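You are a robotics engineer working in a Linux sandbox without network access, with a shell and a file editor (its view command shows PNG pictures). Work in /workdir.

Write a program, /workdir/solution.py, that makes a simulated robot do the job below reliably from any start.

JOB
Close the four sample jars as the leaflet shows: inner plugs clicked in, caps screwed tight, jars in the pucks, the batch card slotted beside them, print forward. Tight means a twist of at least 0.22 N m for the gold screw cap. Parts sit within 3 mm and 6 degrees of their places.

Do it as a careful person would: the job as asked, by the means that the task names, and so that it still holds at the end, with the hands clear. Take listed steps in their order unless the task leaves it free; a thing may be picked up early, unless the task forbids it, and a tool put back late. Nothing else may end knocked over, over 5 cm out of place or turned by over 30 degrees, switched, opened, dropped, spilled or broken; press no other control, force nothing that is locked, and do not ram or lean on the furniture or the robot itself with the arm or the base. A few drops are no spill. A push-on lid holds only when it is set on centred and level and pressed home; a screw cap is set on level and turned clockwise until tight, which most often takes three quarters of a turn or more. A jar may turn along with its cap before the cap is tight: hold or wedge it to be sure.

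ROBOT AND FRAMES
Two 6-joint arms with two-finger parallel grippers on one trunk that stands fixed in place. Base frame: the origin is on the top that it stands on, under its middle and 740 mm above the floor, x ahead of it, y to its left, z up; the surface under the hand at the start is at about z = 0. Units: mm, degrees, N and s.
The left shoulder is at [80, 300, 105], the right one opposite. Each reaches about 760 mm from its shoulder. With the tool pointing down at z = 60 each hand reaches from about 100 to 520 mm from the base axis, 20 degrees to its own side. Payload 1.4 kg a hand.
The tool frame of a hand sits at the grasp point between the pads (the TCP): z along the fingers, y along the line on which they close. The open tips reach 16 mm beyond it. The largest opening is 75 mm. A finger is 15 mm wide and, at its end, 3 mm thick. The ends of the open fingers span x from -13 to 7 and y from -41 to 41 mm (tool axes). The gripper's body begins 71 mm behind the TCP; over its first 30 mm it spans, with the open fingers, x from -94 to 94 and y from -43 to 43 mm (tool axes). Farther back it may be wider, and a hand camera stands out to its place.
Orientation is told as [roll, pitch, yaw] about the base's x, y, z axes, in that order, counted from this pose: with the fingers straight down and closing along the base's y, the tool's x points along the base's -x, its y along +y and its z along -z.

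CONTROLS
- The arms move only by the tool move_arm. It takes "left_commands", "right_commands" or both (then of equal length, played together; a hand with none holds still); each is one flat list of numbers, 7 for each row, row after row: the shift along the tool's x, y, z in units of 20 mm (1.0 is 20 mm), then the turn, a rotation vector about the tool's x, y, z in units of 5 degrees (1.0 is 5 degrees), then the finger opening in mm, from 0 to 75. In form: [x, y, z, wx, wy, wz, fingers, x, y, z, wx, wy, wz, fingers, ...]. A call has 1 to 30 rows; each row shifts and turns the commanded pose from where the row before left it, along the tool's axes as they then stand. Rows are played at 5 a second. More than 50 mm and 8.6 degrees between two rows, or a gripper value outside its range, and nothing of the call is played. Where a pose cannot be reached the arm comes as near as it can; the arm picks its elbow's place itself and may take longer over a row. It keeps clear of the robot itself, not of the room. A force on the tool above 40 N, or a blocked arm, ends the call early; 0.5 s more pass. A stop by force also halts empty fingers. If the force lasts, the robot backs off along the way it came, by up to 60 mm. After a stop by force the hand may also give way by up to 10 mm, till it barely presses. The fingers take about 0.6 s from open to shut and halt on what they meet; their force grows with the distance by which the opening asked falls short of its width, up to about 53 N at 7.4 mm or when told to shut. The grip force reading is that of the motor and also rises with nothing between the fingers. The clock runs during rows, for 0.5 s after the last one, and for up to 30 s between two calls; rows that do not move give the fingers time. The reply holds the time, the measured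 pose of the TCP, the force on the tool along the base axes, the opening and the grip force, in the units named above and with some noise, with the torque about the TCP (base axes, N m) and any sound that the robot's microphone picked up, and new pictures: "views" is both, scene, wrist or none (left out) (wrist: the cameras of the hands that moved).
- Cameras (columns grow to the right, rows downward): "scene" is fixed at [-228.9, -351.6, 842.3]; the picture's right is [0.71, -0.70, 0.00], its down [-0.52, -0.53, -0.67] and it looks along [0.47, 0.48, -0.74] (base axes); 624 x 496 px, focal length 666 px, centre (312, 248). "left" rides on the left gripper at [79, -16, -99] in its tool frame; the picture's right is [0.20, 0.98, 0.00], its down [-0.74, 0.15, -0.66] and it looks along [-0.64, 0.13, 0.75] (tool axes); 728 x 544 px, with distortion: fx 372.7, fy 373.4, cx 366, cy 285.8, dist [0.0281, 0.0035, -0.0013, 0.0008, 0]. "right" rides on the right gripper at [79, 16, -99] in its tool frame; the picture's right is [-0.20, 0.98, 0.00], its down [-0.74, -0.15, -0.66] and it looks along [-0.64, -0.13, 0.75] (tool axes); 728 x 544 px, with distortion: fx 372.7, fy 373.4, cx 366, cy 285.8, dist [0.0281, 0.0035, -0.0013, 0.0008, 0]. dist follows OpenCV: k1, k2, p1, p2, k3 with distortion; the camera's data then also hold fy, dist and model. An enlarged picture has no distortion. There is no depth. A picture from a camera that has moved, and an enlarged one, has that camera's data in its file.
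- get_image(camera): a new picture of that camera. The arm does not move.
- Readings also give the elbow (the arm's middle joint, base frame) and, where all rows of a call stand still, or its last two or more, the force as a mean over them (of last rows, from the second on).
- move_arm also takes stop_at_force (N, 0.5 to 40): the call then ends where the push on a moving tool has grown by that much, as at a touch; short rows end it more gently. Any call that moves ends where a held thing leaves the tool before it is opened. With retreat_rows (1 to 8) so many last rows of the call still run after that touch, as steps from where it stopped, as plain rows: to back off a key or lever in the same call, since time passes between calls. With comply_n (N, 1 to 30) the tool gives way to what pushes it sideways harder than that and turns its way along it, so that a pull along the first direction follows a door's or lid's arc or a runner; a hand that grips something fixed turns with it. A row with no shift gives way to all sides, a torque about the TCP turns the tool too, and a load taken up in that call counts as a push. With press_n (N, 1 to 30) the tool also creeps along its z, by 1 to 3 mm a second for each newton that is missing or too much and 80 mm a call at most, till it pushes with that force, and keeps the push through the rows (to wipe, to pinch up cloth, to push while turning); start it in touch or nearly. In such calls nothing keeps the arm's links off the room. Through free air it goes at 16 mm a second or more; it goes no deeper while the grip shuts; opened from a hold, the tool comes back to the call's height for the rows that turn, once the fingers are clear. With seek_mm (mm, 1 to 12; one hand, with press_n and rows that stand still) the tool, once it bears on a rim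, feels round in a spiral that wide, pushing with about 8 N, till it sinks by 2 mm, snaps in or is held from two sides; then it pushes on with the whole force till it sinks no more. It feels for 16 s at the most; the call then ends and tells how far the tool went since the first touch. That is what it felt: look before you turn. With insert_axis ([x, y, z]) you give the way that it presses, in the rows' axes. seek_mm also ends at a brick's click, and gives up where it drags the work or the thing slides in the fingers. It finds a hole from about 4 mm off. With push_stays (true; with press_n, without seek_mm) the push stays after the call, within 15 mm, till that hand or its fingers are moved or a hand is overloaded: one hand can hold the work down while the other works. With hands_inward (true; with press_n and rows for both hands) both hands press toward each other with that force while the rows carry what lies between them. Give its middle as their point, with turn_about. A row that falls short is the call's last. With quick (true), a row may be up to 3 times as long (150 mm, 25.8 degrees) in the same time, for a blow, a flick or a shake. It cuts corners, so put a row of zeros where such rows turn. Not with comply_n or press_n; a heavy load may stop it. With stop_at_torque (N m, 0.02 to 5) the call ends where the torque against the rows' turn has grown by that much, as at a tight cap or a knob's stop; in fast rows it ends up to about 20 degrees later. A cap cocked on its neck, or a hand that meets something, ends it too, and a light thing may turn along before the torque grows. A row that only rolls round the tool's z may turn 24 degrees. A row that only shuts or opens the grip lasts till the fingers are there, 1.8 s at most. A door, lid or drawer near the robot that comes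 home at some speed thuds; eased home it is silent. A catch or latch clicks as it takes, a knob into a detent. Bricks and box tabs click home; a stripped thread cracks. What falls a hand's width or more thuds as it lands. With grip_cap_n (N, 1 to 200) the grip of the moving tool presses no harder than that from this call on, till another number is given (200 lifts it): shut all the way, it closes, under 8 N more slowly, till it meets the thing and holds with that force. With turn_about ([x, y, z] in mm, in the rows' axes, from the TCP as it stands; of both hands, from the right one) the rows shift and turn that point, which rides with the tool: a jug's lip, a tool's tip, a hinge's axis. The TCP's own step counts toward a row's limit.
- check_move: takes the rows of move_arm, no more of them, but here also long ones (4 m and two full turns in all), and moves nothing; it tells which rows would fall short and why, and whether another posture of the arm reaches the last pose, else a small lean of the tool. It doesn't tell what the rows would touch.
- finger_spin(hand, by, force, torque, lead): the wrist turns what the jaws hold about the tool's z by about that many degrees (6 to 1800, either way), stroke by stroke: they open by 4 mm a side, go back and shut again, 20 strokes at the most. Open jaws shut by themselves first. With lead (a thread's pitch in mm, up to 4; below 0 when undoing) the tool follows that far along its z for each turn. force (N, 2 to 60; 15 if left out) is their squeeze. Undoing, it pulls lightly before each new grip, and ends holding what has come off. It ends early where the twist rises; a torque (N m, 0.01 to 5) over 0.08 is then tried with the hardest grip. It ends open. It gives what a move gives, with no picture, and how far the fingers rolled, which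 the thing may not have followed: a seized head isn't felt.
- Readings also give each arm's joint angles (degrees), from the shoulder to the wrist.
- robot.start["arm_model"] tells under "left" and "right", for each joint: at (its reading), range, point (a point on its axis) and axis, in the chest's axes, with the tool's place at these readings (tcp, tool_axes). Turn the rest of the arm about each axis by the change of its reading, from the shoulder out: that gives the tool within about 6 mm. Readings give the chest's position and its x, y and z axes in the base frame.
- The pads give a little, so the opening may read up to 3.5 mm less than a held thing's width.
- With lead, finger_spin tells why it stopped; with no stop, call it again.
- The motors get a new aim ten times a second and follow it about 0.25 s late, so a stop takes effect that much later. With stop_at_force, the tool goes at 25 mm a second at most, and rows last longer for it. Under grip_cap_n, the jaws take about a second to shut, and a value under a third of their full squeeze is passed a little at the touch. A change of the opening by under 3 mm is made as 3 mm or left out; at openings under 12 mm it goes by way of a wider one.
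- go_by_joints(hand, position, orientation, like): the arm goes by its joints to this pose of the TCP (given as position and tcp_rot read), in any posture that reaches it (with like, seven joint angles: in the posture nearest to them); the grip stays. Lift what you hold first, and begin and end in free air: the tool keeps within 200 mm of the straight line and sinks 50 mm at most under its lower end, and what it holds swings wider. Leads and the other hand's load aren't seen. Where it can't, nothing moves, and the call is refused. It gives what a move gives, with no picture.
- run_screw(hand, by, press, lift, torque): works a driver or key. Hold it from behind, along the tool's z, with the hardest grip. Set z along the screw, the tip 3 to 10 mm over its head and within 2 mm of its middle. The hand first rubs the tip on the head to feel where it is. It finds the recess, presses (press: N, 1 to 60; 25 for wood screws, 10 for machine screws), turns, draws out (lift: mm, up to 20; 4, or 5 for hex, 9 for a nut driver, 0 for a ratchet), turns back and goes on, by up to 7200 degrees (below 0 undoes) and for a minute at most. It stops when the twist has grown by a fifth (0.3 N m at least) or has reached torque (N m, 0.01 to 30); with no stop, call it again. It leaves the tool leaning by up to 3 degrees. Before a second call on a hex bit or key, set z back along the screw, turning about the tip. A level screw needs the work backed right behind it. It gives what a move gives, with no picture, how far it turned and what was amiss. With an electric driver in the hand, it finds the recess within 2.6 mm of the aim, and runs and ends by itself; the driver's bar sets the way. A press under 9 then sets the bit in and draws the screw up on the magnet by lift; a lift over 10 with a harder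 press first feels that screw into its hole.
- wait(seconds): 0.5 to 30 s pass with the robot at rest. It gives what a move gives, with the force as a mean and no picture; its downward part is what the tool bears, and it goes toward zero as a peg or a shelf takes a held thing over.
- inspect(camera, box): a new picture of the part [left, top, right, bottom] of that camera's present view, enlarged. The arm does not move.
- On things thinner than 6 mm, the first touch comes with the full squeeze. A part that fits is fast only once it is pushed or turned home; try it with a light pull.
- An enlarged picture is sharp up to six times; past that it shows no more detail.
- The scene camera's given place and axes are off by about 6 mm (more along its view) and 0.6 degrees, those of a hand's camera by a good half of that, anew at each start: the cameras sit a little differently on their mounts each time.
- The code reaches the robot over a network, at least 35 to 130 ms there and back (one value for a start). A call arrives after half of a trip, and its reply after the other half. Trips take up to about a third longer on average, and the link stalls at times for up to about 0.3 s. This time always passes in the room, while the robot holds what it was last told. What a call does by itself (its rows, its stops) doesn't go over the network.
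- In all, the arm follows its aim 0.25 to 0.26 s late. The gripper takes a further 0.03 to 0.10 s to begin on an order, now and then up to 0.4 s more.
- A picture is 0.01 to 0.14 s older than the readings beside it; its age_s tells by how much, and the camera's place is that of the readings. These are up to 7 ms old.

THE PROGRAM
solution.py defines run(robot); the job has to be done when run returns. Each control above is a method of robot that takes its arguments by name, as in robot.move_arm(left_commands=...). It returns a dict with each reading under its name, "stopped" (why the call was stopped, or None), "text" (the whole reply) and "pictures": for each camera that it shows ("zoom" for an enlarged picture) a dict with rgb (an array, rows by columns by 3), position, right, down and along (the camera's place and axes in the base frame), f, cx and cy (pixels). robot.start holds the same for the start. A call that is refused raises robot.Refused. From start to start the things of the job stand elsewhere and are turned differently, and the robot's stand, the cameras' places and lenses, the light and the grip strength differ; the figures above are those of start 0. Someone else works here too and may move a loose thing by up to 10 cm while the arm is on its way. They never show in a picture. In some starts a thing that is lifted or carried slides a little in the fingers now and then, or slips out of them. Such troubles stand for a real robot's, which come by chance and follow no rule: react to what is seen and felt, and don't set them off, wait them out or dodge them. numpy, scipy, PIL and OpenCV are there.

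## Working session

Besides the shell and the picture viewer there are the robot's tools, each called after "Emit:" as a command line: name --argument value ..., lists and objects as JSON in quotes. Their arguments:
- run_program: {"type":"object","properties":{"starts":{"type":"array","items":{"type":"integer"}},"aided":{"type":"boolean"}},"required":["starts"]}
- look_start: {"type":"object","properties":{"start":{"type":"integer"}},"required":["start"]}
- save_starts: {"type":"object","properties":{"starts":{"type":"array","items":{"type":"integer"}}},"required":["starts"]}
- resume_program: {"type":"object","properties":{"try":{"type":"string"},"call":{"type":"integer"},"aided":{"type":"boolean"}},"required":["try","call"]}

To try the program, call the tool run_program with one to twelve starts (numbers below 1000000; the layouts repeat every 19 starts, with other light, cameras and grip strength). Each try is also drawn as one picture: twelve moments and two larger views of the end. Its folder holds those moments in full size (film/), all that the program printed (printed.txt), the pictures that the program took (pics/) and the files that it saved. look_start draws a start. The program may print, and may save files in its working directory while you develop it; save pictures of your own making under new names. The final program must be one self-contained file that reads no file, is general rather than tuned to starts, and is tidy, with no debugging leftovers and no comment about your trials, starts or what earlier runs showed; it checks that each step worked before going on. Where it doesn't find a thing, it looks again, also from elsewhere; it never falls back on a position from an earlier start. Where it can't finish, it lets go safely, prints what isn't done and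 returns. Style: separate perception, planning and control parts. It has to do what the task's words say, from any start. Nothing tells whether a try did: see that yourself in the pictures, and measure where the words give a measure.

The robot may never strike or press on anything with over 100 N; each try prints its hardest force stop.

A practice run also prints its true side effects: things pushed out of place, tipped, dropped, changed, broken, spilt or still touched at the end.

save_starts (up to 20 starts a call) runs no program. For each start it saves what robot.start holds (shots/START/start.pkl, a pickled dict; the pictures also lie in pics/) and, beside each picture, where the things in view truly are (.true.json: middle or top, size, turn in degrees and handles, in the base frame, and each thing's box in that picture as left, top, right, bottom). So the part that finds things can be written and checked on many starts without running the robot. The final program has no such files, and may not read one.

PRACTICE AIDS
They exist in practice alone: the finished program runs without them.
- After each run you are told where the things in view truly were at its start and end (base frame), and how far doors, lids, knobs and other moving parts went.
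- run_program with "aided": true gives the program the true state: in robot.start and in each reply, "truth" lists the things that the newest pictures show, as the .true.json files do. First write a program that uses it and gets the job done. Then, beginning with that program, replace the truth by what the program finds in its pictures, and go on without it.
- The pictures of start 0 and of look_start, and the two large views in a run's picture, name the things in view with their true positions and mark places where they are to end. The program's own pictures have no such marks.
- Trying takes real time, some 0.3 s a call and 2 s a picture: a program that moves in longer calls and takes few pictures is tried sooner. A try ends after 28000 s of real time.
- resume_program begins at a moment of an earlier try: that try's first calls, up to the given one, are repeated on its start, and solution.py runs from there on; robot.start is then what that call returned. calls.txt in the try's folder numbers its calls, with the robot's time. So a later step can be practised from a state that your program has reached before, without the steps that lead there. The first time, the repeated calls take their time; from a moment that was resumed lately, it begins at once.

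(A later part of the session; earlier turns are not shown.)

```bash
cd /workdir && ls && ls dev && wc -l src/*.py && cat build.sh
```

```text
build.sh
dev
pics
runs
shots
solution.py
src
src_old1
start0
v
ba.py
ba2.py
base.py
cal.pkl
cover.py
debug.py
e1.py
e2.py
e3.py
fing.py
fr.py
fr2.py
kin0.py
lib.py
meas.py
mk.py
mont.py
plan_test.py
prof.py
racks.py
rv.py
slot.py
t_cal1.py
t_cal2.py
t_cal3.py
t_card.py
t_find.py
t_first.py
t_load.py
t_log.py
t_map.py
t_rack.py
t_stiff.py
tips.py
v1.py
v2.py
x1.py
x2.py
x3.py
x4.py
x5.py
x6.py
x7.py
x_calib.py
x_common.py
x_plug.py
x_plug2.py
x_plug3.py
x_side.py
x_survey.py
  179 src/10_geometry.py
  188 src/20_vision.py
  355 src/30_parts.py
  123 src/40_calibration.py
  129 src/50_scene.py
  261 src/60_planning.py
  180 src/70_arm.py
  266 src/80_hands.py
  249 src/90_job.py
 1930 total
#!/bin/sh
# usage: sh build.sh [extra files appended for experiments]
cd /workdir && cat src/*.py "$@" > solution.py && python3 -c "import ast;ast.parse(open('solution.py').read())" && wc -l solution.py
```

```bash
cd /workdir && cat src/00*.py src/10_geometry.py src/20_vision.py src/30_parts.py
```

```text
import contextlib
import copy
import itertools
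import math
from dataclasses import dataclass, field

import cv2
import numpy as np
from scipy.ndimage import gaussian_filter1d, map_coordinates, maximum_filter
from scipy.spatial.transform import Rotation

# =============================================================================
# Geometry (mm and degrees; a pose is a 4 x 4 matrix, a twist is shift + turn)
# =============================================================================

UP = np.array([0.0, 0.0, 1.0])
FINGERS_DOWN = np.diag([-1.0, 1.0, -1.0])


def turn(vector):
    """Rotation matrix of a rotation vector."""
    return cv2.Rodrigues(np.radians(np.asarray(vector, float)))[0]


def turn_vector(matrix):
    return np.degrees(Rotation.from_matrix(matrix).as_rotvec())


def pose(position=(0, 0, 0), rotation=None):
    result = np.eye(4)
    result[:3, 3] = position
    if rotation is not None:
        result[:3, :3] = rotation
    return result


def inverse(a):
    return pose(-a[:3, :3].T @ a[:3, 3], a[:3, :3].T)


def apply(a, points):
    return np.asarray(points, float) @ a[:3, :3].T + a[:3, 3]


def shifted(a, shift):
    return pose(a[:3, 3] + shift, a[:3, :3])


def raised(a, height):
    return shifted(a, height * UP)


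def twist_pose(twist):
    return pose(twist[:3], turn(twist[3:]))


def twist_between(a, b):
    """The twist, in the axes of pose a, that leads to pose b."""
    step = inverse(a) @ b
    return np.r_[step[:3, 3], turn_vector(step[:3, :3])]


def distance_and_angle(a, b):
    twist = twist_between(a, b)
    return np.linalg.norm(twist[:3]), np.linalg.norm(twist[3:])


def twist_transfer(a):
    """Matrix that rewrites a small twist of frame a as one of its parent frame."""
    rotation = a[:3, :3]
    result = np.zeros((6, 6))
    result[:3, :3] = result[3:, 3:] = rotation
    result[:3, 3:] = np.radians(np.cross(a[:3, 3], rotation.T).T)
    return result


def turned_about(a, point, vector):
    """Pose a, turned about a point; the point and the rotation vector are in the parent frame."""
    rotation = turn(vector)
    return pose(point + rotation @ (a[:3, 3] - point), rotation @ a[:3, :3])


def hand_rotation(heading, lean):
    """Fingers down, hand turned to a heading, fingertips swung forward by the lean."""
    return turn([0, 0, heading]) @ turn([0, -lean, 0]) @ FINGERS_DOWN


def bearing(vector):
    return math.degrees(math.atan2(vector[1], vector[0]))


def direction(angle):
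    return np.array([math.cos(math.radians(angle)), math.sin(math.radians(angle)), 0.0])


def wrapped(angle):
    return (angle + 180.0) % 360.0 - 180.0


def tilt_of(a):
    return math.degrees(math.acos(np.clip(a[2, 2], -1, 1)))


def levelled(a, height):
    """Pose a set upright, with its origin at a height."""
    return pose([a[0, 3], a[1, 3], height], turn([0, 0, bearing(a[:3, 0])]))


def gap(a, b):
    """Horizontal distance between two points."""
    return math.hypot(a[0] - b[0], a[1] - b[1])


def spread(*deviations):
    """Covariance with these standard deviations."""
    return np.diag(np.square(np.array(deviations, float)))


class Kinematics:
    """Forward and inverse kinematics of one arm, from the robot's own description."""

    JOINTS = [0, 1, 3, 4, 5, 6]

    def __init__(self, start, side):
        model = start["arm_model"][side]
        chest = pose(start["chest position"], np.array(start["chest axes"]).T)
        self.zero = np.array(model["at"])[self.JOINTS]
        self.limits = np.array(model["range"])[self.JOINTS]
        self.points = apply(chest, np.array(model["point"])[self.JOINTS])
        axes = np.array(model["axis"])[self.JOINTS] @ chest[:3, :3].T
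        self.axes = axes / np.linalg.norm(axes, axis=1)[:, None]
        tool_axes = Rotation.from_matrix(np.array(model["tool_axes"]).T).as_matrix()
        self.tool = chest @ pose(model["tcp"], tool_axes)
        self.base = self.points[0] * [1, 1, 0]
        self._measure_links()

    def _measure_links(self):
        """Link geometry in a reference posture: arm pointing ahead, wrist not swung aside."""
        self.reference = self.zero.copy()
        self.reference[0] -= (bearing(self.axes[1]) - 90.0) / self.axes[0, 2]
        self.reference[4] = self.limits[4].mean()
        tool, points, axes = self.chain(self.reference)
        centre = points[5] + axes[5] * ((points[4] - points[5]) @ axes[5])
        self.wrist_in_tool = apply(inverse(tool), centre)
        self.wrist_axes = np.array([axes[4], axes[1], np.cross(axes[4], axes[1])]).T
        self.roll_sign = np.sign(axes[5] @ self.wrist_axes[:, 2])
        self.reference_rotation = tool[:3, :3]
        plane = [complex(p[2], p[0] - self.base[0]) for p in (*points[1:4], centre)]
        self.shoulder, self.links = plane[0], np.diff(plane)

    def chain(self, angles):
        """The tool's pose, and a point on and the direction of each joint's axis."""
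        moved, points, axes = np.eye(4), [], []
        for point, axis, change in zip(self.points, self.axes, angles - self.zero):
            points.append(apply(moved, point))
            axes.append(moved[:3, :3] @ axis)
            moved = moved @ turned_about(np.eye(4), point, axis * change)
        return moved @ self.tool, np.array(points), np.array(axes)

    def solve(self, tool):
        """Joint angles for a tool pose (elbow up), and how many degrees they keep from their limits."""
        centre = apply(tool, self.wrist_in_tool) - self.base
        swing = bearing(centre)
        wrist = self.wrist_axes.T @ turn([0, 0, -swing]) @ tool[:3, :3] @ self.reference_rotation.T @ self.wrist_axes
        pitch = math.atan2(wrist[0, 2], wrist[2, 2])
        aside = math.asin(np.clip(-wrist[1, 2], -1, 1))
        roll = math.atan2(wrist[1, 0], wrist[1, 1])
        reach = complex(centre[2], math.hypot(centre[0], centre[1])) - self.shoulder - self.links[2] * np.exp(1j * pitch)
        upper, fore = abs(self.links[0]), abs(self.links[1])
        cosine = (abs(reach) ** 2 - upper ** 2 - fore ** 2) / (2 * upper * fore)
        bend = math.acos(np.clip(cosine, -1, 1))
        upper_angle = np.angle(reach) - math.atan2(fore * math.sin(bend), upper + fore * math.cos(bend))
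        first = upper_angle - np.angle(self.links[0])
        second = upper_angle + bend - np.angle(self.links[1])
        changes = np.degrees([0, first, second - first, pitch - second, aside, roll * self.roll_sign])
        changes[0] = swing * self.axes[0, 2]
        angles = wrapped(self.reference + changes)
        margin = min((angles - self.limits[:, 0]).min(), (self.limits[:, 1] - angles).min(), math.degrees(bend) - 18.0)
        return angles, margin if abs(cosine) <= 1 else -90.0


# =============================================================================
# Perception: pictures, outlines, and fitting one to the other
# =============================================================================

class View:
    """One picture with its lens and the pose that its camera is believed to have."""

    def __init__(self, picture):
        self.rgb = picture["rgb"]
        self.image = cv2.GaussianBlur(self.rgb.astype(np.float32), (0, 0), 0.7)
        self.size = np.array(self.rgb.shape[1::-1])
        self.focal = np.array([picture["f"], picture.get("fy", picture["f"])], float)
        self.centre = np.array([picture["cx"], picture["cy"]]) - 0.5
        self.distortion = np.array(picture.get("dist", [0] * 5), float)
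        axes = np.array([picture["right"], picture["down"], picture["along"]]).T
        self.told_pose = pose(picture["position"], Rotation.from_matrix(axes).as_matrix())
        self.pose = self.told_pose
        self.hidden = np.zeros(self.rgb.shape[:2], bool)

    def pixels(self, local):
        """Pixels of points given in the camera's frame; points behind it land far outside."""
        depth = np.maximum(local[..., 2], 1.0)
        x, y = np.clip(local[..., 0] / depth, -3, 3), np.clip(local[..., 1] / depth, -3, 3)
        k1, k2, p1, p2 = self.distortion[:4]
        r2 = x * x + y * y
        gain = 1 + k1 * r2 + k2 * r2 * r2
        bent = np.stack([x * gain + 2 * p1 * x * y + p2 * (r2 + 2 * x * x),
                         y * gain + p1 * (r2 + 2 * y * y) + 2 * p2 * x * y], -1)
        return np.where(local[..., 2:] > 1.0, bent * self.focal + self.centre, -1e4)

    def project(self, points):
        return self.pixels(apply(inverse(self.pose), points))

    def shows(self, pixels, border=2):
        """Which pixels lie in the picture and are not hidden by the camera's own hand."""
        inside = ((pixels >= border) & (pixels < self.size - 1 - border)).all(-1)
        index = np.clip(pixels, 0, self.size - 1).astype(int)
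        return inside & ~self.hidden[index[..., 1], index[..., 0]]

    def sample(self, pixels):
        flat = pixels.reshape(-1, 2)[:, ::-1].T
        planes = [map_coordinates(self.image[..., c], flat, order=1, mode="nearest") for c in range(3)]
        return np.stack(planes, -1).reshape(pixels.shape[:-1] + (3,))

    def colours(self, points):
        """Colours at those of the points that the picture shows."""
        pixels = self.project(points)
        return self.sample(pixels[self.shows(pixels)])


@dataclass
class Outline:
    """Points on a thing's visible edges.

    `across` points over the edge, along the surface; `step` is +1 where it gets
    brighter that way, -1 where it gets darker and 0 where either may happen.
    """
    points: np.ndarray
    along: np.ndarray
    across: np.ndarray
    step: np.ndarray

    @classmethod
    def joined(cls, parts):
        return cls(*(np.concatenate([getattr(p, name) for p in parts]) for name in cls.__annotations__))

    @classmethod
    def circle(cls, centre, radius, step=0, count=72):
        angles = (np.arange(count) + 0.5) * 2 * np.pi / count
        outward = np.c_[np.cos(angles), np.sin(angles), np.zeros(count)]
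        return cls(np.add(centre, radius * outward), np.cross(UP, outward), outward, np.full(count, step))

    @classmethod
    def line(cls, first, last, across, step=0, spacing=2.5):
        span = np.subtract(last, first)
        count = max(2, round(np.linalg.norm(span) / spacing))
        points = first + np.linspace(0, 1, count)[:, None] * span
        along = np.tile(span / np.linalg.norm(span), (count, 1))
        return cls(points, along, np.tile(np.asarray(across, float), (count, 1)), np.full(count, step))

    def where(self, keep):
        return Outline(self.points[keep], self.along[keep], self.across[keep], self.step[keep])

    def facing(self, eye, low, high=1.0):
        """The points whose `across` is turned toward the eye by a cosine between low and high."""
        toward = (eye - self.points) * [1, 1, 0]
        cosine = (toward * self.across).sum(1) / np.maximum(np.linalg.norm(toward, axis=1), 1e-6)
        return self.where((cosine >= low) & (cosine <= high))

    def clear_of(self, eye, cylinders):
        """The points that no upright cylinder (x, y, radius, bottom, top) hides from the eye."""
        keep = np.ones(len(self.points), bool)
        ray = eye - self.points
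        flat = np.maximum((ray[:, :2] ** 2).sum(1), 1e-6)
        for x, y, radius, bottom, top in cylinders:
            enter, leave = [np.clip((z - self.points[:, 2]) / ray[:, 2], 0, 1) for z in (bottom, top)]
            offset = np.array([x, y]) - self.points[:, :2]
            nearest = np.clip((offset * ray[:, :2]).sum(1) / flat, enter, leave)
            keep &= (np.linalg.norm(offset - nearest[:, None] * ray[:, :2], axis=1) > radius) | (leave <= enter)
        return self.where(keep)


@dataclass
class Fit:
    """A thing's pose in the camera's frame, and how well the picture bears it out."""
    in_camera: np.ndarray
    information: np.ndarray
    support: float
    count: int

    def good(self, support, count):
        return self.support >= support and self.count >= count


class EdgeFitter:
    """Moves an outline until it lies on the edges of a picture."""

    WEAKEST_EDGE = 1.5      # grey levels per pixel
    EDGE_NOISE = 0.35       # pixels
    INDEPENDENT_POINTS = 60

    def __init__(self, view, outline_for):
        """`outline_for(eye)` gives the outline as seen from a point in the thing's own frame."""
        self.view, self.outline_for = view, outline_for

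    def _visible(self, in_camera):
        outline = self.outline_for(inverse(in_camera)[:3, 3])
        outline = outline.where(self.view.shows(self.view.pixels(apply(in_camera, outline.points)), border=4))
        at, ahead, beyond = [self.view.pixels(apply(in_camera, outline.points + 0.1 * offset))
                             for offset in (0.0, outline.along, outline.across)]
        normal = (ahead - at)[:, ::-1] * [1, -1]
        normal /= np.maximum(np.linalg.norm(normal, axis=1), 1e-9)[:, None]
        normal *= np.where(((beyond - at) * normal).sum(1) < 0, -1, 1)[:, None]
        return outline, at, normal

    def _edge_strength(self, outline, at, normal, offsets):
        profile = self.view.sample(at[:, None] + normal[:, None] * offsets[None, :, None])
        spacing = offsets[1] - offsets[0]
        slope = gaussian_filter1d(profile, 0.5 / spacing, axis=1, order=1, mode="nearest") / spacing
        either_way = np.sqrt((slope ** 2).mean(2))
        return np.where(outline.step[:, None] == 0, either_way, slope.mean(2) * outline.step[:, None])

    def _jacobian(self, in_camera, points, normal):
        local = apply(in_camera, points)
        scaled = normal * self.view.focal / local[:, 2:]
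        pull = np.c_[scaled, -(scaled * local[:, :2]).sum(1) / local[:, 2]] @ in_camera[:3, :3]
        return np.c_[pull, np.radians(np.cross(points, pull))]

    def search(self, guess, spans, stride):
        """The best of a grid of shifts of the guess, up to `spans` along the thing's axes."""
        outline, at, normal = self._visible(guess)
        if len(at) < 10:
            return guess
        grid = [np.arange(-(span // stride), span // stride + 1) * stride for span in spans]
        shifts = np.stack(np.meshgrid(*grid), -1).reshape(-1, 3)
        moves = self._jacobian(guess, outline.points, normal)[:, :3] @ shifts.T
        reach = math.ceil(min(np.abs(moves).max(), 60.0)) + 2
        strength = self._edge_strength(outline, at, normal, np.arange(-reach, reach + 0.1, 0.5))
        strength = gaussian_filter1d(strength / (np.abs(strength) + 6.0), 1.5, axis=1)
        index = np.clip(np.round((moves + reach) * 2).astype(int), 0, strength.shape[1] - 1)
        return guess @ pose(shifts[np.take_along_axis(strength, index, 1).sum(0).argmax()])

    def refine(self, guess, covariance, first=None, reaches=(5.0, 4.0, 3.0, 2.0, 2.0, 1.5)):
        """Robust least squares on the edges near the outline; `covariance` is that of the guess."""
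        current = guess if first is None else first
        prior = np.linalg.inv(covariance)
        for reach in reaches:
            outline, at, normal = self._visible(current)
< truncated lines 350-427 >
...ide in ((0, -1), (0, 1), (1, -1)):
        outward, along = side * np.eye(3)[axis], np.eye(3)[1 - axis] * (SLOT_HALF[1 - axis] - 2)
        middle = SLOT + outward * SLOT_HALF[axis]
        middle[2] = PLATE_TOP if (eye - middle) @ outward > 0 else SLOT_TOP
        edges.append(Outline.line(middle - along, middle + along, outward, 1))
    return Outline.joined(edges).clear_of(eye, cylinders)


def fingers_outline(opening):
    """The fingers as their own hand's camera sees them, in the tool's frame."""
    edges = []
    for side in (-1, 1):
        def corner(x, thickness, z):
            return np.array([x, side * (opening / 2 + 0.55 + thickness), z])
        slope = [corner(-9.0, 0, 15), corner(-19.55, 0, 3), corner(-35.3, 0, -20)]
        back = [corner(4.65, 2.85, 14), corner(5.55, 6.85, -12.2), corner(6.35, 15.5, -35)]
        edges += [Outline.line(a, b, [-1, 0, 1], 1, 1.7) for a, b in zip(slope, slope[1:])]
        edges += [Outline.line(a, b, [0, side, 0], 1, 1.7) for a, b in zip(back, back[1:])]
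        edges.append(Outline.line(corner(4.6, 0.4, FINGER_TIP), corner(4.6, 1.2, FINGER_TIP), UP, 1, 0.2))
    return Outline.joined(edges)


def hand_mask(view, tool_in_camera, opening):
    """The pixels that the hand covers in its own camera's picture, with a small margin."""
    sections = [(FINGER_TIP, 5, -8, 3.5), (-12, 6, -31, 7.5), (-42, 8, -52, 23), (-72, 8, -60, 30)]
    solids = [[(x, y, z) for x in (-60, 12) for y in np.arange(-70, 71, 20) for z in (-62, -80)]]
    for side in (-1, 1):
        for pair in zip(sections, sections[1:]):
            solids.append([(x, side * (opening / 2 + y), z) for z, back, front, thickness in pair
                           for x, y in ((back, 0), (back, thickness), (front, 0))])
    mask = np.zeros(view.hidden.shape, np.uint8)
    for solid in solids:
        corners = view.pixels(apply(tool_in_camera, solid))
        cv2.fillConvexPoly(mask, cv2.convexHull(corners.round().astype(np.int32)), 1)
    return cv2.dilate(mask, np.ones((9, 9), np.uint8)) > 0


# ------------------------------------------------------------ finding things

WORK_AREA = (30.0, 680.0, -560.0, 760.0)
RACK_AREA = (240.0, 600.0, -420.0, 660.0)


def brightness(colours):
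    return np.mean(colours, -1)


def warmth(colours):
    """How much redder than blue, on a log scale, so that a colour cast only shifts it."""
    return np.log((colours[..., 0] + 8.0) / (colours[..., 2] + 8.0))


class TopView:
    """A picture laid onto a level plane; rows run along x, columns along y."""

    def __init__(self, view, height, area, cell=1.5):
        self.cell = cell
        self.points = np.stack(np.meshgrid(np.arange(area[0], area[1], cell), np.arange(area[2], area[3], cell),
                                           [height], indexing="ij"), -1)[:, :, 0]
        pixels = view.project(self.points).astype(np.float32)
        self.shown = view.shows(pixels)
        self.colour = cv2.GaussianBlur(cv2.remap(view.image, pixels, None, cv2.INTER_LINEAR), (0, 0), 0.6)

    def ring_response(self, rings):
        """How well each cell suits as the centre of these (radius, step) brightness edges."""
        grey = brightness(self.colour)
        slopes = np.stack([cv2.Sobel(grey, cv2.CV_32F, 0, 1), cv2.Sobel(grey, cv2.CV_32F, 1, 0)]) / 8
        slopes *= cv2.erode(self.shown.astype(np.uint8), np.ones((5, 5), np.uint8)) / (np.hypot(*slopes) + 3.0)
        half = int(max(radius for radius, _ in rings) / self.cell) + 4
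        offsets = np.mgrid[-half:half + 1, -half:half + 1] * self.cell
        distance = np.hypot(*offsets) + 1e-6
        kernel = sum(step * np.exp(-0.5 * ((distance - radius) / 1.3) ** 2) for radius, step in rings)
        kernel /= np.abs(kernel).sum()
        return sum(cv2.filter2D(s, -1, kernel * o / distance, borderType=cv2.BORDER_CONSTANT)
                   for s, o in zip(slopes, offsets))

    def peaks(self, response, least, most):
        found = np.argwhere((response == maximum_filter(response, round(20 / self.cell))) & (response > least))
        found = sorted(map(tuple, found), key=lambda cell: -response[cell])
        return [self.points[cell] for cell in found[:most]]


def ring_colours(view, part, radii, height):
    rings = [Outline.circle(height * UP, radius, count=32).points for radius in radii]
    return view.colours(apply(part, np.concatenate(rings)))


def looks_like_jar(view, part, table):
    cream = ring_colours(view, part, (6, 11, 16), 31.5)
    if len(cream) < 30:
        return False
    light = brightness(cream)
    return (0.1 < np.median(warmth(cream)) - warmth(table) < 0.6 and np.median(light) > 1.15 * brightness(table)
            and np.percentile(light, 10) > 0.7 * np.median(light))


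def looks_like_plug(view, part, table):
    flange = ring_colours(view, part, (19.8,), PLUG_HEIGHT)
    return (len(flange) >= 10 and abs(np.median(warmth(flange)) - warmth(table) - 0.1) < 0.3
            and np.percentile(brightness(flange), 20) > 1.15 * brightness(table))


def looks_like_cap(view, part, table):
    top = ring_colours(view, part, (10, 16, 21), 18.0)
    wall = Outline.circle([0, 0, 0], CAP_RADIUS).facing(apply(inverse(part), view.pose[:3, 3]), 0.4).points
    side = view.colours(apply(part, np.concatenate([wall + z * UP for z in (5, 8, 11)])))
    return any(len(gold) >= 15 and np.median(warmth(gold)) - warmth(table) > 0.45 for gold in (top, side))


@dataclass(frozen=True)
class Kind:
    """What is known of a kind of part. Heights over the table are those of its underside."""
    name: str
    count: int
    radius: float
    height: float
    stands_at: float        # where it is laid out
    seat: float             # where it ends up in the rack
    entry: float            # how far over its seat it may first touch
    proud: float            # how far over its seat it may rest when just set down
    seen_within: tuple      # how far aside, how high and how tilted it may seem when seated
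    grip_width: float
    grip_opening: float
    grip_force: float
    tips_at: float          # height of the fingertips over its underside
    outline: object
    least_support: float
    looks_right: object = None
    rings: tuple = ()       # (radius, step) of the edges in its top face
    ring_height: float = 0.0


JAR = Kind("jar", 4, JAR_RADIUS, JAR_HEIGHT, stands_at=0.0, seat=PUCK_FLOOR, entry=12.0, proud=3.5,
           seen_within=(4.0, 6.0, 6.0), grip_width=54.0, grip_opening=75.0, grip_force=30.0, tips_at=14.5, outline=jar_outline,
           least_support=0.65, looks_right=looks_like_jar, rings=((19.3, -1),), ring_height=31.2)
PLUG = Kind("plug", 4, PLUG_RADIUS, PLUG_HEIGHT, stands_at=PEDESTAL_HEIGHT, seat=66.5, entry=4.5, proud=3.2,
            seen_within=(2.5, 2.8, 3.0), grip_width=44.6, grip_opening=60.0, grip_force=15.0, tips_at=2.5, outline=plug_outline,
            least_support=0.8, looks_right=looks_like_plug, rings=((22.5, -1), (17.0, 0.6)), ring_height=PLUG_HEIGHT)
CAP = Kind("cap", 4, CAP_RADIUS, CAP_HEIGHT, stands_at=0.0, seat=57.5, entry=16.5, proud=5.0,
           seen_within=(3.5, 6.0, 4.0), grip_width=56.0, grip_opening=72.0, grip_force=40.0, tips_at=5.0, outline=cap_outline,
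           least_support=0.6, looks_right=looks_like_cap, rings=((28.0, -1), (24.0, 0.5)), ring_height=CAP_HEIGHT)
CARD = Kind("card", 1, 31.0, CARD_HEIGHT, stands_at=CARD_FOOT, seat=12.0, entry=15.5, proud=3.0,
            seen_within=(3.0, 3.0, 6.0), grip_width=2.0, grip_opening=44.0, grip_force=25.0, tips_at=27.0, outline=card_outline,
            least_support=0.8)
KINDS = (JAR, PLUG, CAP, CARD)


@dataclass(eq=False)
class Thing:
    """A loose part: its kind, where it stands, and how well it was seen there (0 to 1)."""
    kind: object
    pose: np.ndarray
    quality: float

    @property
    def position(self):
        return self.pose[:3, 3]


def table_colour(view):
    """The commonest colour of the work area, which is mostly bare table."""
    top = TopView(view, 0.0, WORK_AREA, 6.0)
    colours = top.colour[top.shown]
    if len(colours) < 20:
        return np.median(view.image.reshape(-1, 3), 0)
    features = np.c_[np.log(brightness(colours) + 8) / 0.25, warmth(colours) / 0.06]
    some = features[::max(1, len(features) // 150)]
    near = np.linalg.norm(features[:, None] - some, axis=2) < 1
    return np.median(colours[near[:, near.sum(0).argmax()]], 0)


def distinct(things, apart=35.0):
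    """Of things seen at one place, the best seen."""
    kept = []
    for thing in sorted(things, key=lambda t: -t.quality):
        if all(gap(thing.position, other.position) > apart for other in kept):
            kept.append(thing)
    return kept


def sighting_quality(view, fit):
    """Near things seen steeply from above are the best known; 0 for those too far off to trust."""
    way = view.pose[:3, 3] - (view.pose @ fit.in_camera)[:3, 3]
    distance = np.linalg.norm(way)
    return fit.support * (1 - distance / 1500) if distance < 520 and way[2] > 0.5 * distance else 0.0


def area_around(point, half):
    return (max(WORK_AREA[0], point[0] - half), min(WORK_AREA[1], point[0] + half),
            max(WORK_AREA[2], point[1] - half), min(WORK_AREA[3], point[1] + half))


def find_round_parts(view, kind, area, height, most=12):
    """All upright parts of a kind that stand at a height in an area of the picture."""
    table, things = table_colour(view), []
    top = TopView(view, height + kind.ring_height, area)
    for point in top.peaks(top.ring_response(kind.rings), 0.17, most):
        guess = inverse(view.pose) @ pose([point[0], point[1], height])
        fit = EdgeFitter(view, kind.outline).refine(guess, spread(3, 3, 1.0, 0.4, 0.4, 0.01), reaches=(4.0, 3.0, 2.0, 1.5))
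        found = view.pose @ fit.in_camera
        if fit.good(kind.least_support, 45) and sighting_quality(view, fit) and kind.looks_right(view, found, table):
            things.append(Thing(kind, levelled(found, height), sighting_quality(view, fit)))
    return distinct(things)


def rack_candidate(view, table):
    """The best place for four rings in a row with the black slot at their right end, and its score."""
    top = TopView(view, PUCK_TOP, RACK_AREA, 3.0)
    rings = top.ring_response(((37.0, -1), (28.0, 1)))
    black = top.shown & (brightness(TopView(view, SLOT_TOP - 6, RACK_AREA, 3.0).colour) < 0.45 * brightness(table))
    black = cv2.blur(black.astype(np.float32), (17, 3))
    candidates = []
    for yaw in np.arange(-30.0, 30.1, 1.5):
        def seen_from_middle(field_, place):
            dx, dy, _ = turn([0, 0, yaw]) @ place / top.cell
            return cv2.warpAffine(field_, np.float32([[1, 0, -dy], [0, 1, -dx]]), field_.shape[::-1])
        score = sum(seen_from_middle(rings, puck) for puck in PUCKS) + 0.25 * seen_from_middle(black, SLOT)
        cell = np.unravel_index(score.argmax(), score.shape)
        candidates.append((score[cell], pose(top.points[cell] * [1, 1, 0], turn([0, 0, yaw]))))
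    return max(candidates, key=lambda c: c[0])


def find_rack(view):
    """The rack in the picture of a camera whose tilt is known only to several degrees."""
    table, tilted, guesses = table_colour(view), copy.copy(view), []
    for tilt in itertools.product(np.arange(-7.5, 7.6, 2.5), repeat=2):
        if math.hypot(*tilt) < 8.0:
            tilted.pose = turned_about(view.pose, view.pose[:3, 3], [*tilt, 0])
            score, rack = rack_candidate(tilted, table)
            guesses.append((score, inverse(tilted.pose) @ rack))
    fitter = EdgeFitter(view, rack_outline)
    fits = [fitter.refine(guess, spread(8, 8, 15, 3, 3, 3), reaches=(7.0, 5.0, 5.0, 4.0, 3.0, 2.0, 2.0, 1.5))
            for _, guess in sorted(guesses, key=lambda g: -g[0])[:4]]
    best = max(fits, key=lambda fit: fit.count)
    tops = view.pixels(apply(best.in_camera, np.array(PUCKS) + PUCK_TOP * UP))
    block = view.pixels(apply(best.in_camera, [SLOT + [4.5, y, SLOT_TOP - 4] for y in range(-24, 25, 6)]))
    block = view.sample(block[view.shows(block)])
    if len(block) >= 4:
        in_step = np.median(brightness(block)) < 0.6 * brightness(table)
    else:
        in_step = view.shows(tops, border=20).all()
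    return best if in_step and best.good(0.72, 300) else None


def yellowness(colours, table):
    """Above 1 for the card's yellow, about 0 for the table and the other grey things."""
    return warmth(colours) - warmth(table)


def find_card(view, area):
    """The card in its stand: the upright rectangle that best covers a yellow patch.

    Its x axis points from the face that bears the white bar code label to the plain one.
    """
    table = table_colour(view)
    yellow = (yellowness(view.image, table) > 0.9) & (view.image[..., 1] > 0.7 * view.image[..., 0]) & ~view.hidden
    black = brightness(view.image) < 0.5 * brightness(table)
    top = TopView(view, CARD_FOOT + 48, area, 2.0)
    pixels = np.clip(view.project(top.points), 0, view.size - 1).astype(int)
    patch = cv2.GaussianBlur((yellow[pixels[..., 1], pixels[..., 0]] & top.shown).astype(np.float32), (0, 0), 4.0)

    def grid(ys, zs):
        return np.array([[0, y, z] for y in ys for z in zs], float)
    face = grid(np.linspace(-27.5, 27.5, 9), np.linspace(44, 67, 5))
    beside = np.r_[grid((-34, 34), np.linspace(26, 68, 7)), grid(np.linspace(-28, 28, 9), (76,))]
    stand = grid(np.linspace(-32, 32, 9), (0, 8))
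    shifts = np.array([[x, y, 0] for x in range(-24, 25, 3) for y in range(-24, 25, 3)], float)

    def share(mask, points):
        pixels = view.project(points)
        shown = view.shows(pixels)
        index = np.clip(pixels, 0, view.size - 1).round().astype(int)
        return (mask[index[..., 1], index[..., 0]] & shown).sum(-1) / np.maximum(shown.sum(-1), 0.6 * shown.shape[-1])

    candidates = []
    for point in top.peaks(patch, 0.15, 10):
        places = shifts + [point[0], point[1], CARD_FOOT]
        for yaw in range(-90, 90, 6):
            at = [places[:, None] + points @ turn([0, 0, yaw]).T for points in (face, beside, stand)]
            score = share(yellow, at[0]) - share(yellow, at[1]) + share(black, at[2])
            candidates.append((score.max(), pose(places[score.argmax()], turn([0, 0, yaw]))))
    score, guess = max(candidates, key=lambda c: c[0], default=(0, None))
    if score < 1.15:
        return []
    fitter = EdgeFitter(view, card_outline)
    fit = fitter.refine(inverse(view.pose) @ guess, spread(4, 4, 0.5, 0.3, 0.5, 8), reaches=(7.0, 5.0, 4.0, 3.0, 2.0, 1.5))
    if not fit.good(0.8, 60) or not sighting_quality(view, fit):
        return []
    found = levelled(view.pose @ fit.in_camera, CARD_FOOT)
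    eye = apply(inverse(found), view.pose[:3, 3])
    if abs(eye[0]) < 0.25 * np.linalg.norm(eye):
        return []
    printed = share(~yellow & ~view.hidden, apply(found, grid(range(-16, 17, 2), (26, 28, 30)))) > 0.3
    if printed != (eye[0] < 0):
        found = found @ pose(rotation=turn([0, 0, 180]))
    return [Thing(CARD, found, sighting_quality(view, fit))]cat: 'src/00*.py': No such file or directory
```

```bash
cd /workdir && sed -n 155,188p src/20_vision.py; sed -n 1,75p src/30_parts.py
```

```text
            return guess
        grid = [np.arange(-(span // stride), span // stride + 1) * stride for span in spans]
        shifts = np.stack(np.meshgrid(*grid), -1).reshape(-1, 3)
        moves = self._jacobian(guess, outline.points, normal)[:, :3] @ shifts.T
        reach = math.ceil(min(np.abs(moves).max(), 60.0)) + 2
        strength = self._edge_strength(outline, at, normal, np.arange(-reach, reach + 0.1, 0.5))
        strength = gaussian_filter1d(strength / (np.abs(strength) + 6.0), 1.5, axis=1)
        index = np.clip(np.round((moves + reach) * 2).astype(int), 0, strength.shape[1] - 1)
        return guess @ pose(shifts[np.take_along_axis(strength, index, 1).sum(0).argmax()])

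    def refine(self, guess, covariance, first=None, reaches=(5.0, 4.0, 3.0, 2.0, 2.0, 1.5)):
        """Robust least squares on the edges near the outline; `covariance` is that of the guess."""
        current = guess if first is None else first
        prior = np.linalg.inv(covariance)
        for reach in reaches:
            outline, at, normal = self._visible(current)
            if len(at) < 10:
                return Fit(guess, np.zeros((6, 6)), 0.0, 0)
            offsets = np.arange(-reach - 0.75, reach + 0.8, 0.25)
            strength = self._edge_strength(outline, at, normal, offsets)
            peak = (strength[:, 1:-1] >= strength[:, :-2]) & (strength[:, 1:-1] > strength[:, 2:])
            merit = np.where(peak, strength[:, 1:-1], 0.0) * np.exp(-0.5 * (offsets[1:-1] / reach) ** 2)
            found = merit.max(1) > self.WEAKEST_EDGE
            miss = offsets[1:-1][merit.argmax(1)]
            jacobian = self._jacobian(current, outline.points, normal)
            worth = found * min(1.0, self.INDEPENDENT_POINTS / max(found.sum(), 1)) / self.EDGE_NOISE ** 2
            back, change = twist_between(current, guess), np.zeros(6)
            for _ in range(4):
                weight = worth / (1 + ((miss - jacobian @ change) / (0.3 * reach)) ** 2)
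                information = jacobian.T @ (jacobian * weight[:, None])
                change = np.linalg.solve(information + prior, jacobian.T @ (weight * miss) + prior @ back)
            current = current @ twist_pose(change)
        close = found & (np.abs(miss - jacobian @ change) < 0.8)
        return Fit(current, information, close.mean(), int(close.sum()))


# ----------------------------------------------------------------- the parts
# A part's frame has its origin in the middle of its underside, z up.

JAR_RADIUS, JAR_HEIGHT = 27.0, 41.0
PLUG_RADIUS, PLUG_HEIGHT, PLUG_FLOOR = 22.3, 7.0, 1.2
CAP_RADIUS, CAP_HEIGHT = 28.0, 21.0
PEDESTAL_HEIGHT = 20.0
CARD_WIDTH, CARD_HEIGHT, CARD_FOOT = 60.0, 70.0, 12.0
STAND_HEIGHT = 28.0

# The rack's frame: on the table under the middle of the four pucks, x away from its front.
PUCK_PITCH, PUCK_TOP, PUCK_FLOOR = 84.0, 41.0, 30.0
PUCKS = [np.array([0.0, (1.5 - k) * PUCK_PITCH, 0.0]) for k in range(4)]
SLOT, SLOT_TOP, SLOT_HALF = np.array([0.0, -212.0, 0.0]), 27.5, (7.5, 36.0)
PLATE_TOP, RACK_HALF_WIDTH, RACK_ENDS = 6.0, 46.0, (-272.0, 200.0)
STACK_TOP = 80.0

FINGER_TIP = 16.0


def jar_outline(eye):
    """The glass hardly shows, so this is the outline of the cream in it."""
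    top = Outline.circle([0, 0, 31.2], 19.0)
    shoulder = Outline.circle([0, 0, 23.4], 22.35).clear_of(eye, [(0, 0, 19.5, 24, 31.2)])
    return Outline.joined([top, shoulder.facing(eye, -0.3), Outline.circle([0, 0, 9.4], 22.3, -1).facing(eye, 0.35)])


def plug_outline(eye):
    return Outline.joined([Outline.circle([0, 0, PLUG_HEIGHT], PLUG_RADIUS).facing(eye, -1, -0.1),
                           Outline.circle([0, 0, 5.7], PLUG_RADIUS).facing(eye, 0.1),
                           Outline.circle([0, 0, PLUG_HEIGHT], 17.4, 1, 56),
                           Outline.circle([0, 0, PLUG_HEIGHT], 4.2, -1, 16)])


def cap_outline(eye):
    return Outline.joined([Outline.circle([0, 0, CAP_HEIGHT], 24.55),
                           Outline.circle([0, 0, 20.3], 27.6).facing(eye, -1, 0.0),
                           Outline.circle([0, 0, 16.0], 27.75).facing(eye, 0.35)])


def card_outline(eye, lowest=24.0):
    """Top and side edges of the card's face (x is its normal), down to a height."""
    toward, half = (1.0 if eye[0] > 0 else -1.0), CARD_WIDTH / 2
    edges = [Outline.line([-toward, -half + 1, CARD_HEIGHT], [-toward, half - 1, CARD_HEIGHT], UP, spacing=1.5)]
    for side in (-1, 1):
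        face = -toward if eye[1] * side > half else toward
        edges.append(Outline.line([face, side * half, lowest], [face, side * half, CARD_HEIGHT - 1], [0, side, 0], spacing=1.5))
    if lowest < 2:
        edges.append(Outline.line([toward, -half + 1, 0], [toward, half - 1, 0], -UP, spacing=1.5))
    return Outline.joined(edges)


def rack_outline(eye, cylinders=()):
    edges = []
    for puck in PUCKS:
        edges += [Outline.circle(puck + PUCK_TOP * UP, 36.4), Outline.circle(puck + PUCK_TOP * UP, 29.55, count=48),
                  Outline.circle(puck + 39.0 * UP, 27.45)]
    for axis, side in ((0, -1), (0, 1), (1, -1)):
        outward, along = side * np.eye(3)[axis], np.eye(3)[1 - axis] * (SLOT_HALF[1 - axis] - 2)
        middle = SLOT + outward * SLOT_HALF[axis]
        middle[2] = PLATE_TOP if (eye - middle) @ outward > 0 else SLOT_TOP
        edges.append(Outline.line(middle - along, middle + along, outward, 1))
    return Outline.joined(edges).clear_of(eye, cylinders)


def fingers_outline(opening):
    """The fingers as their own hand's camera sees them, in the tool's frame."""
    edges = []
    for side in (-1, 1):
        def corner(x, thickness, z):
            return np.array([x, side * (opening / 2 + 0.55 + thickness), z])
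        slope = [corner(-9.0, 0, 15), corner(-19.55, 0, 3), corner(-35.3, 0, -20)]
        back = [corner(4.65, 2.85, 14), corner(5.55, 6.85, -12.2), corner(6.35, 15.5, -35)]
```

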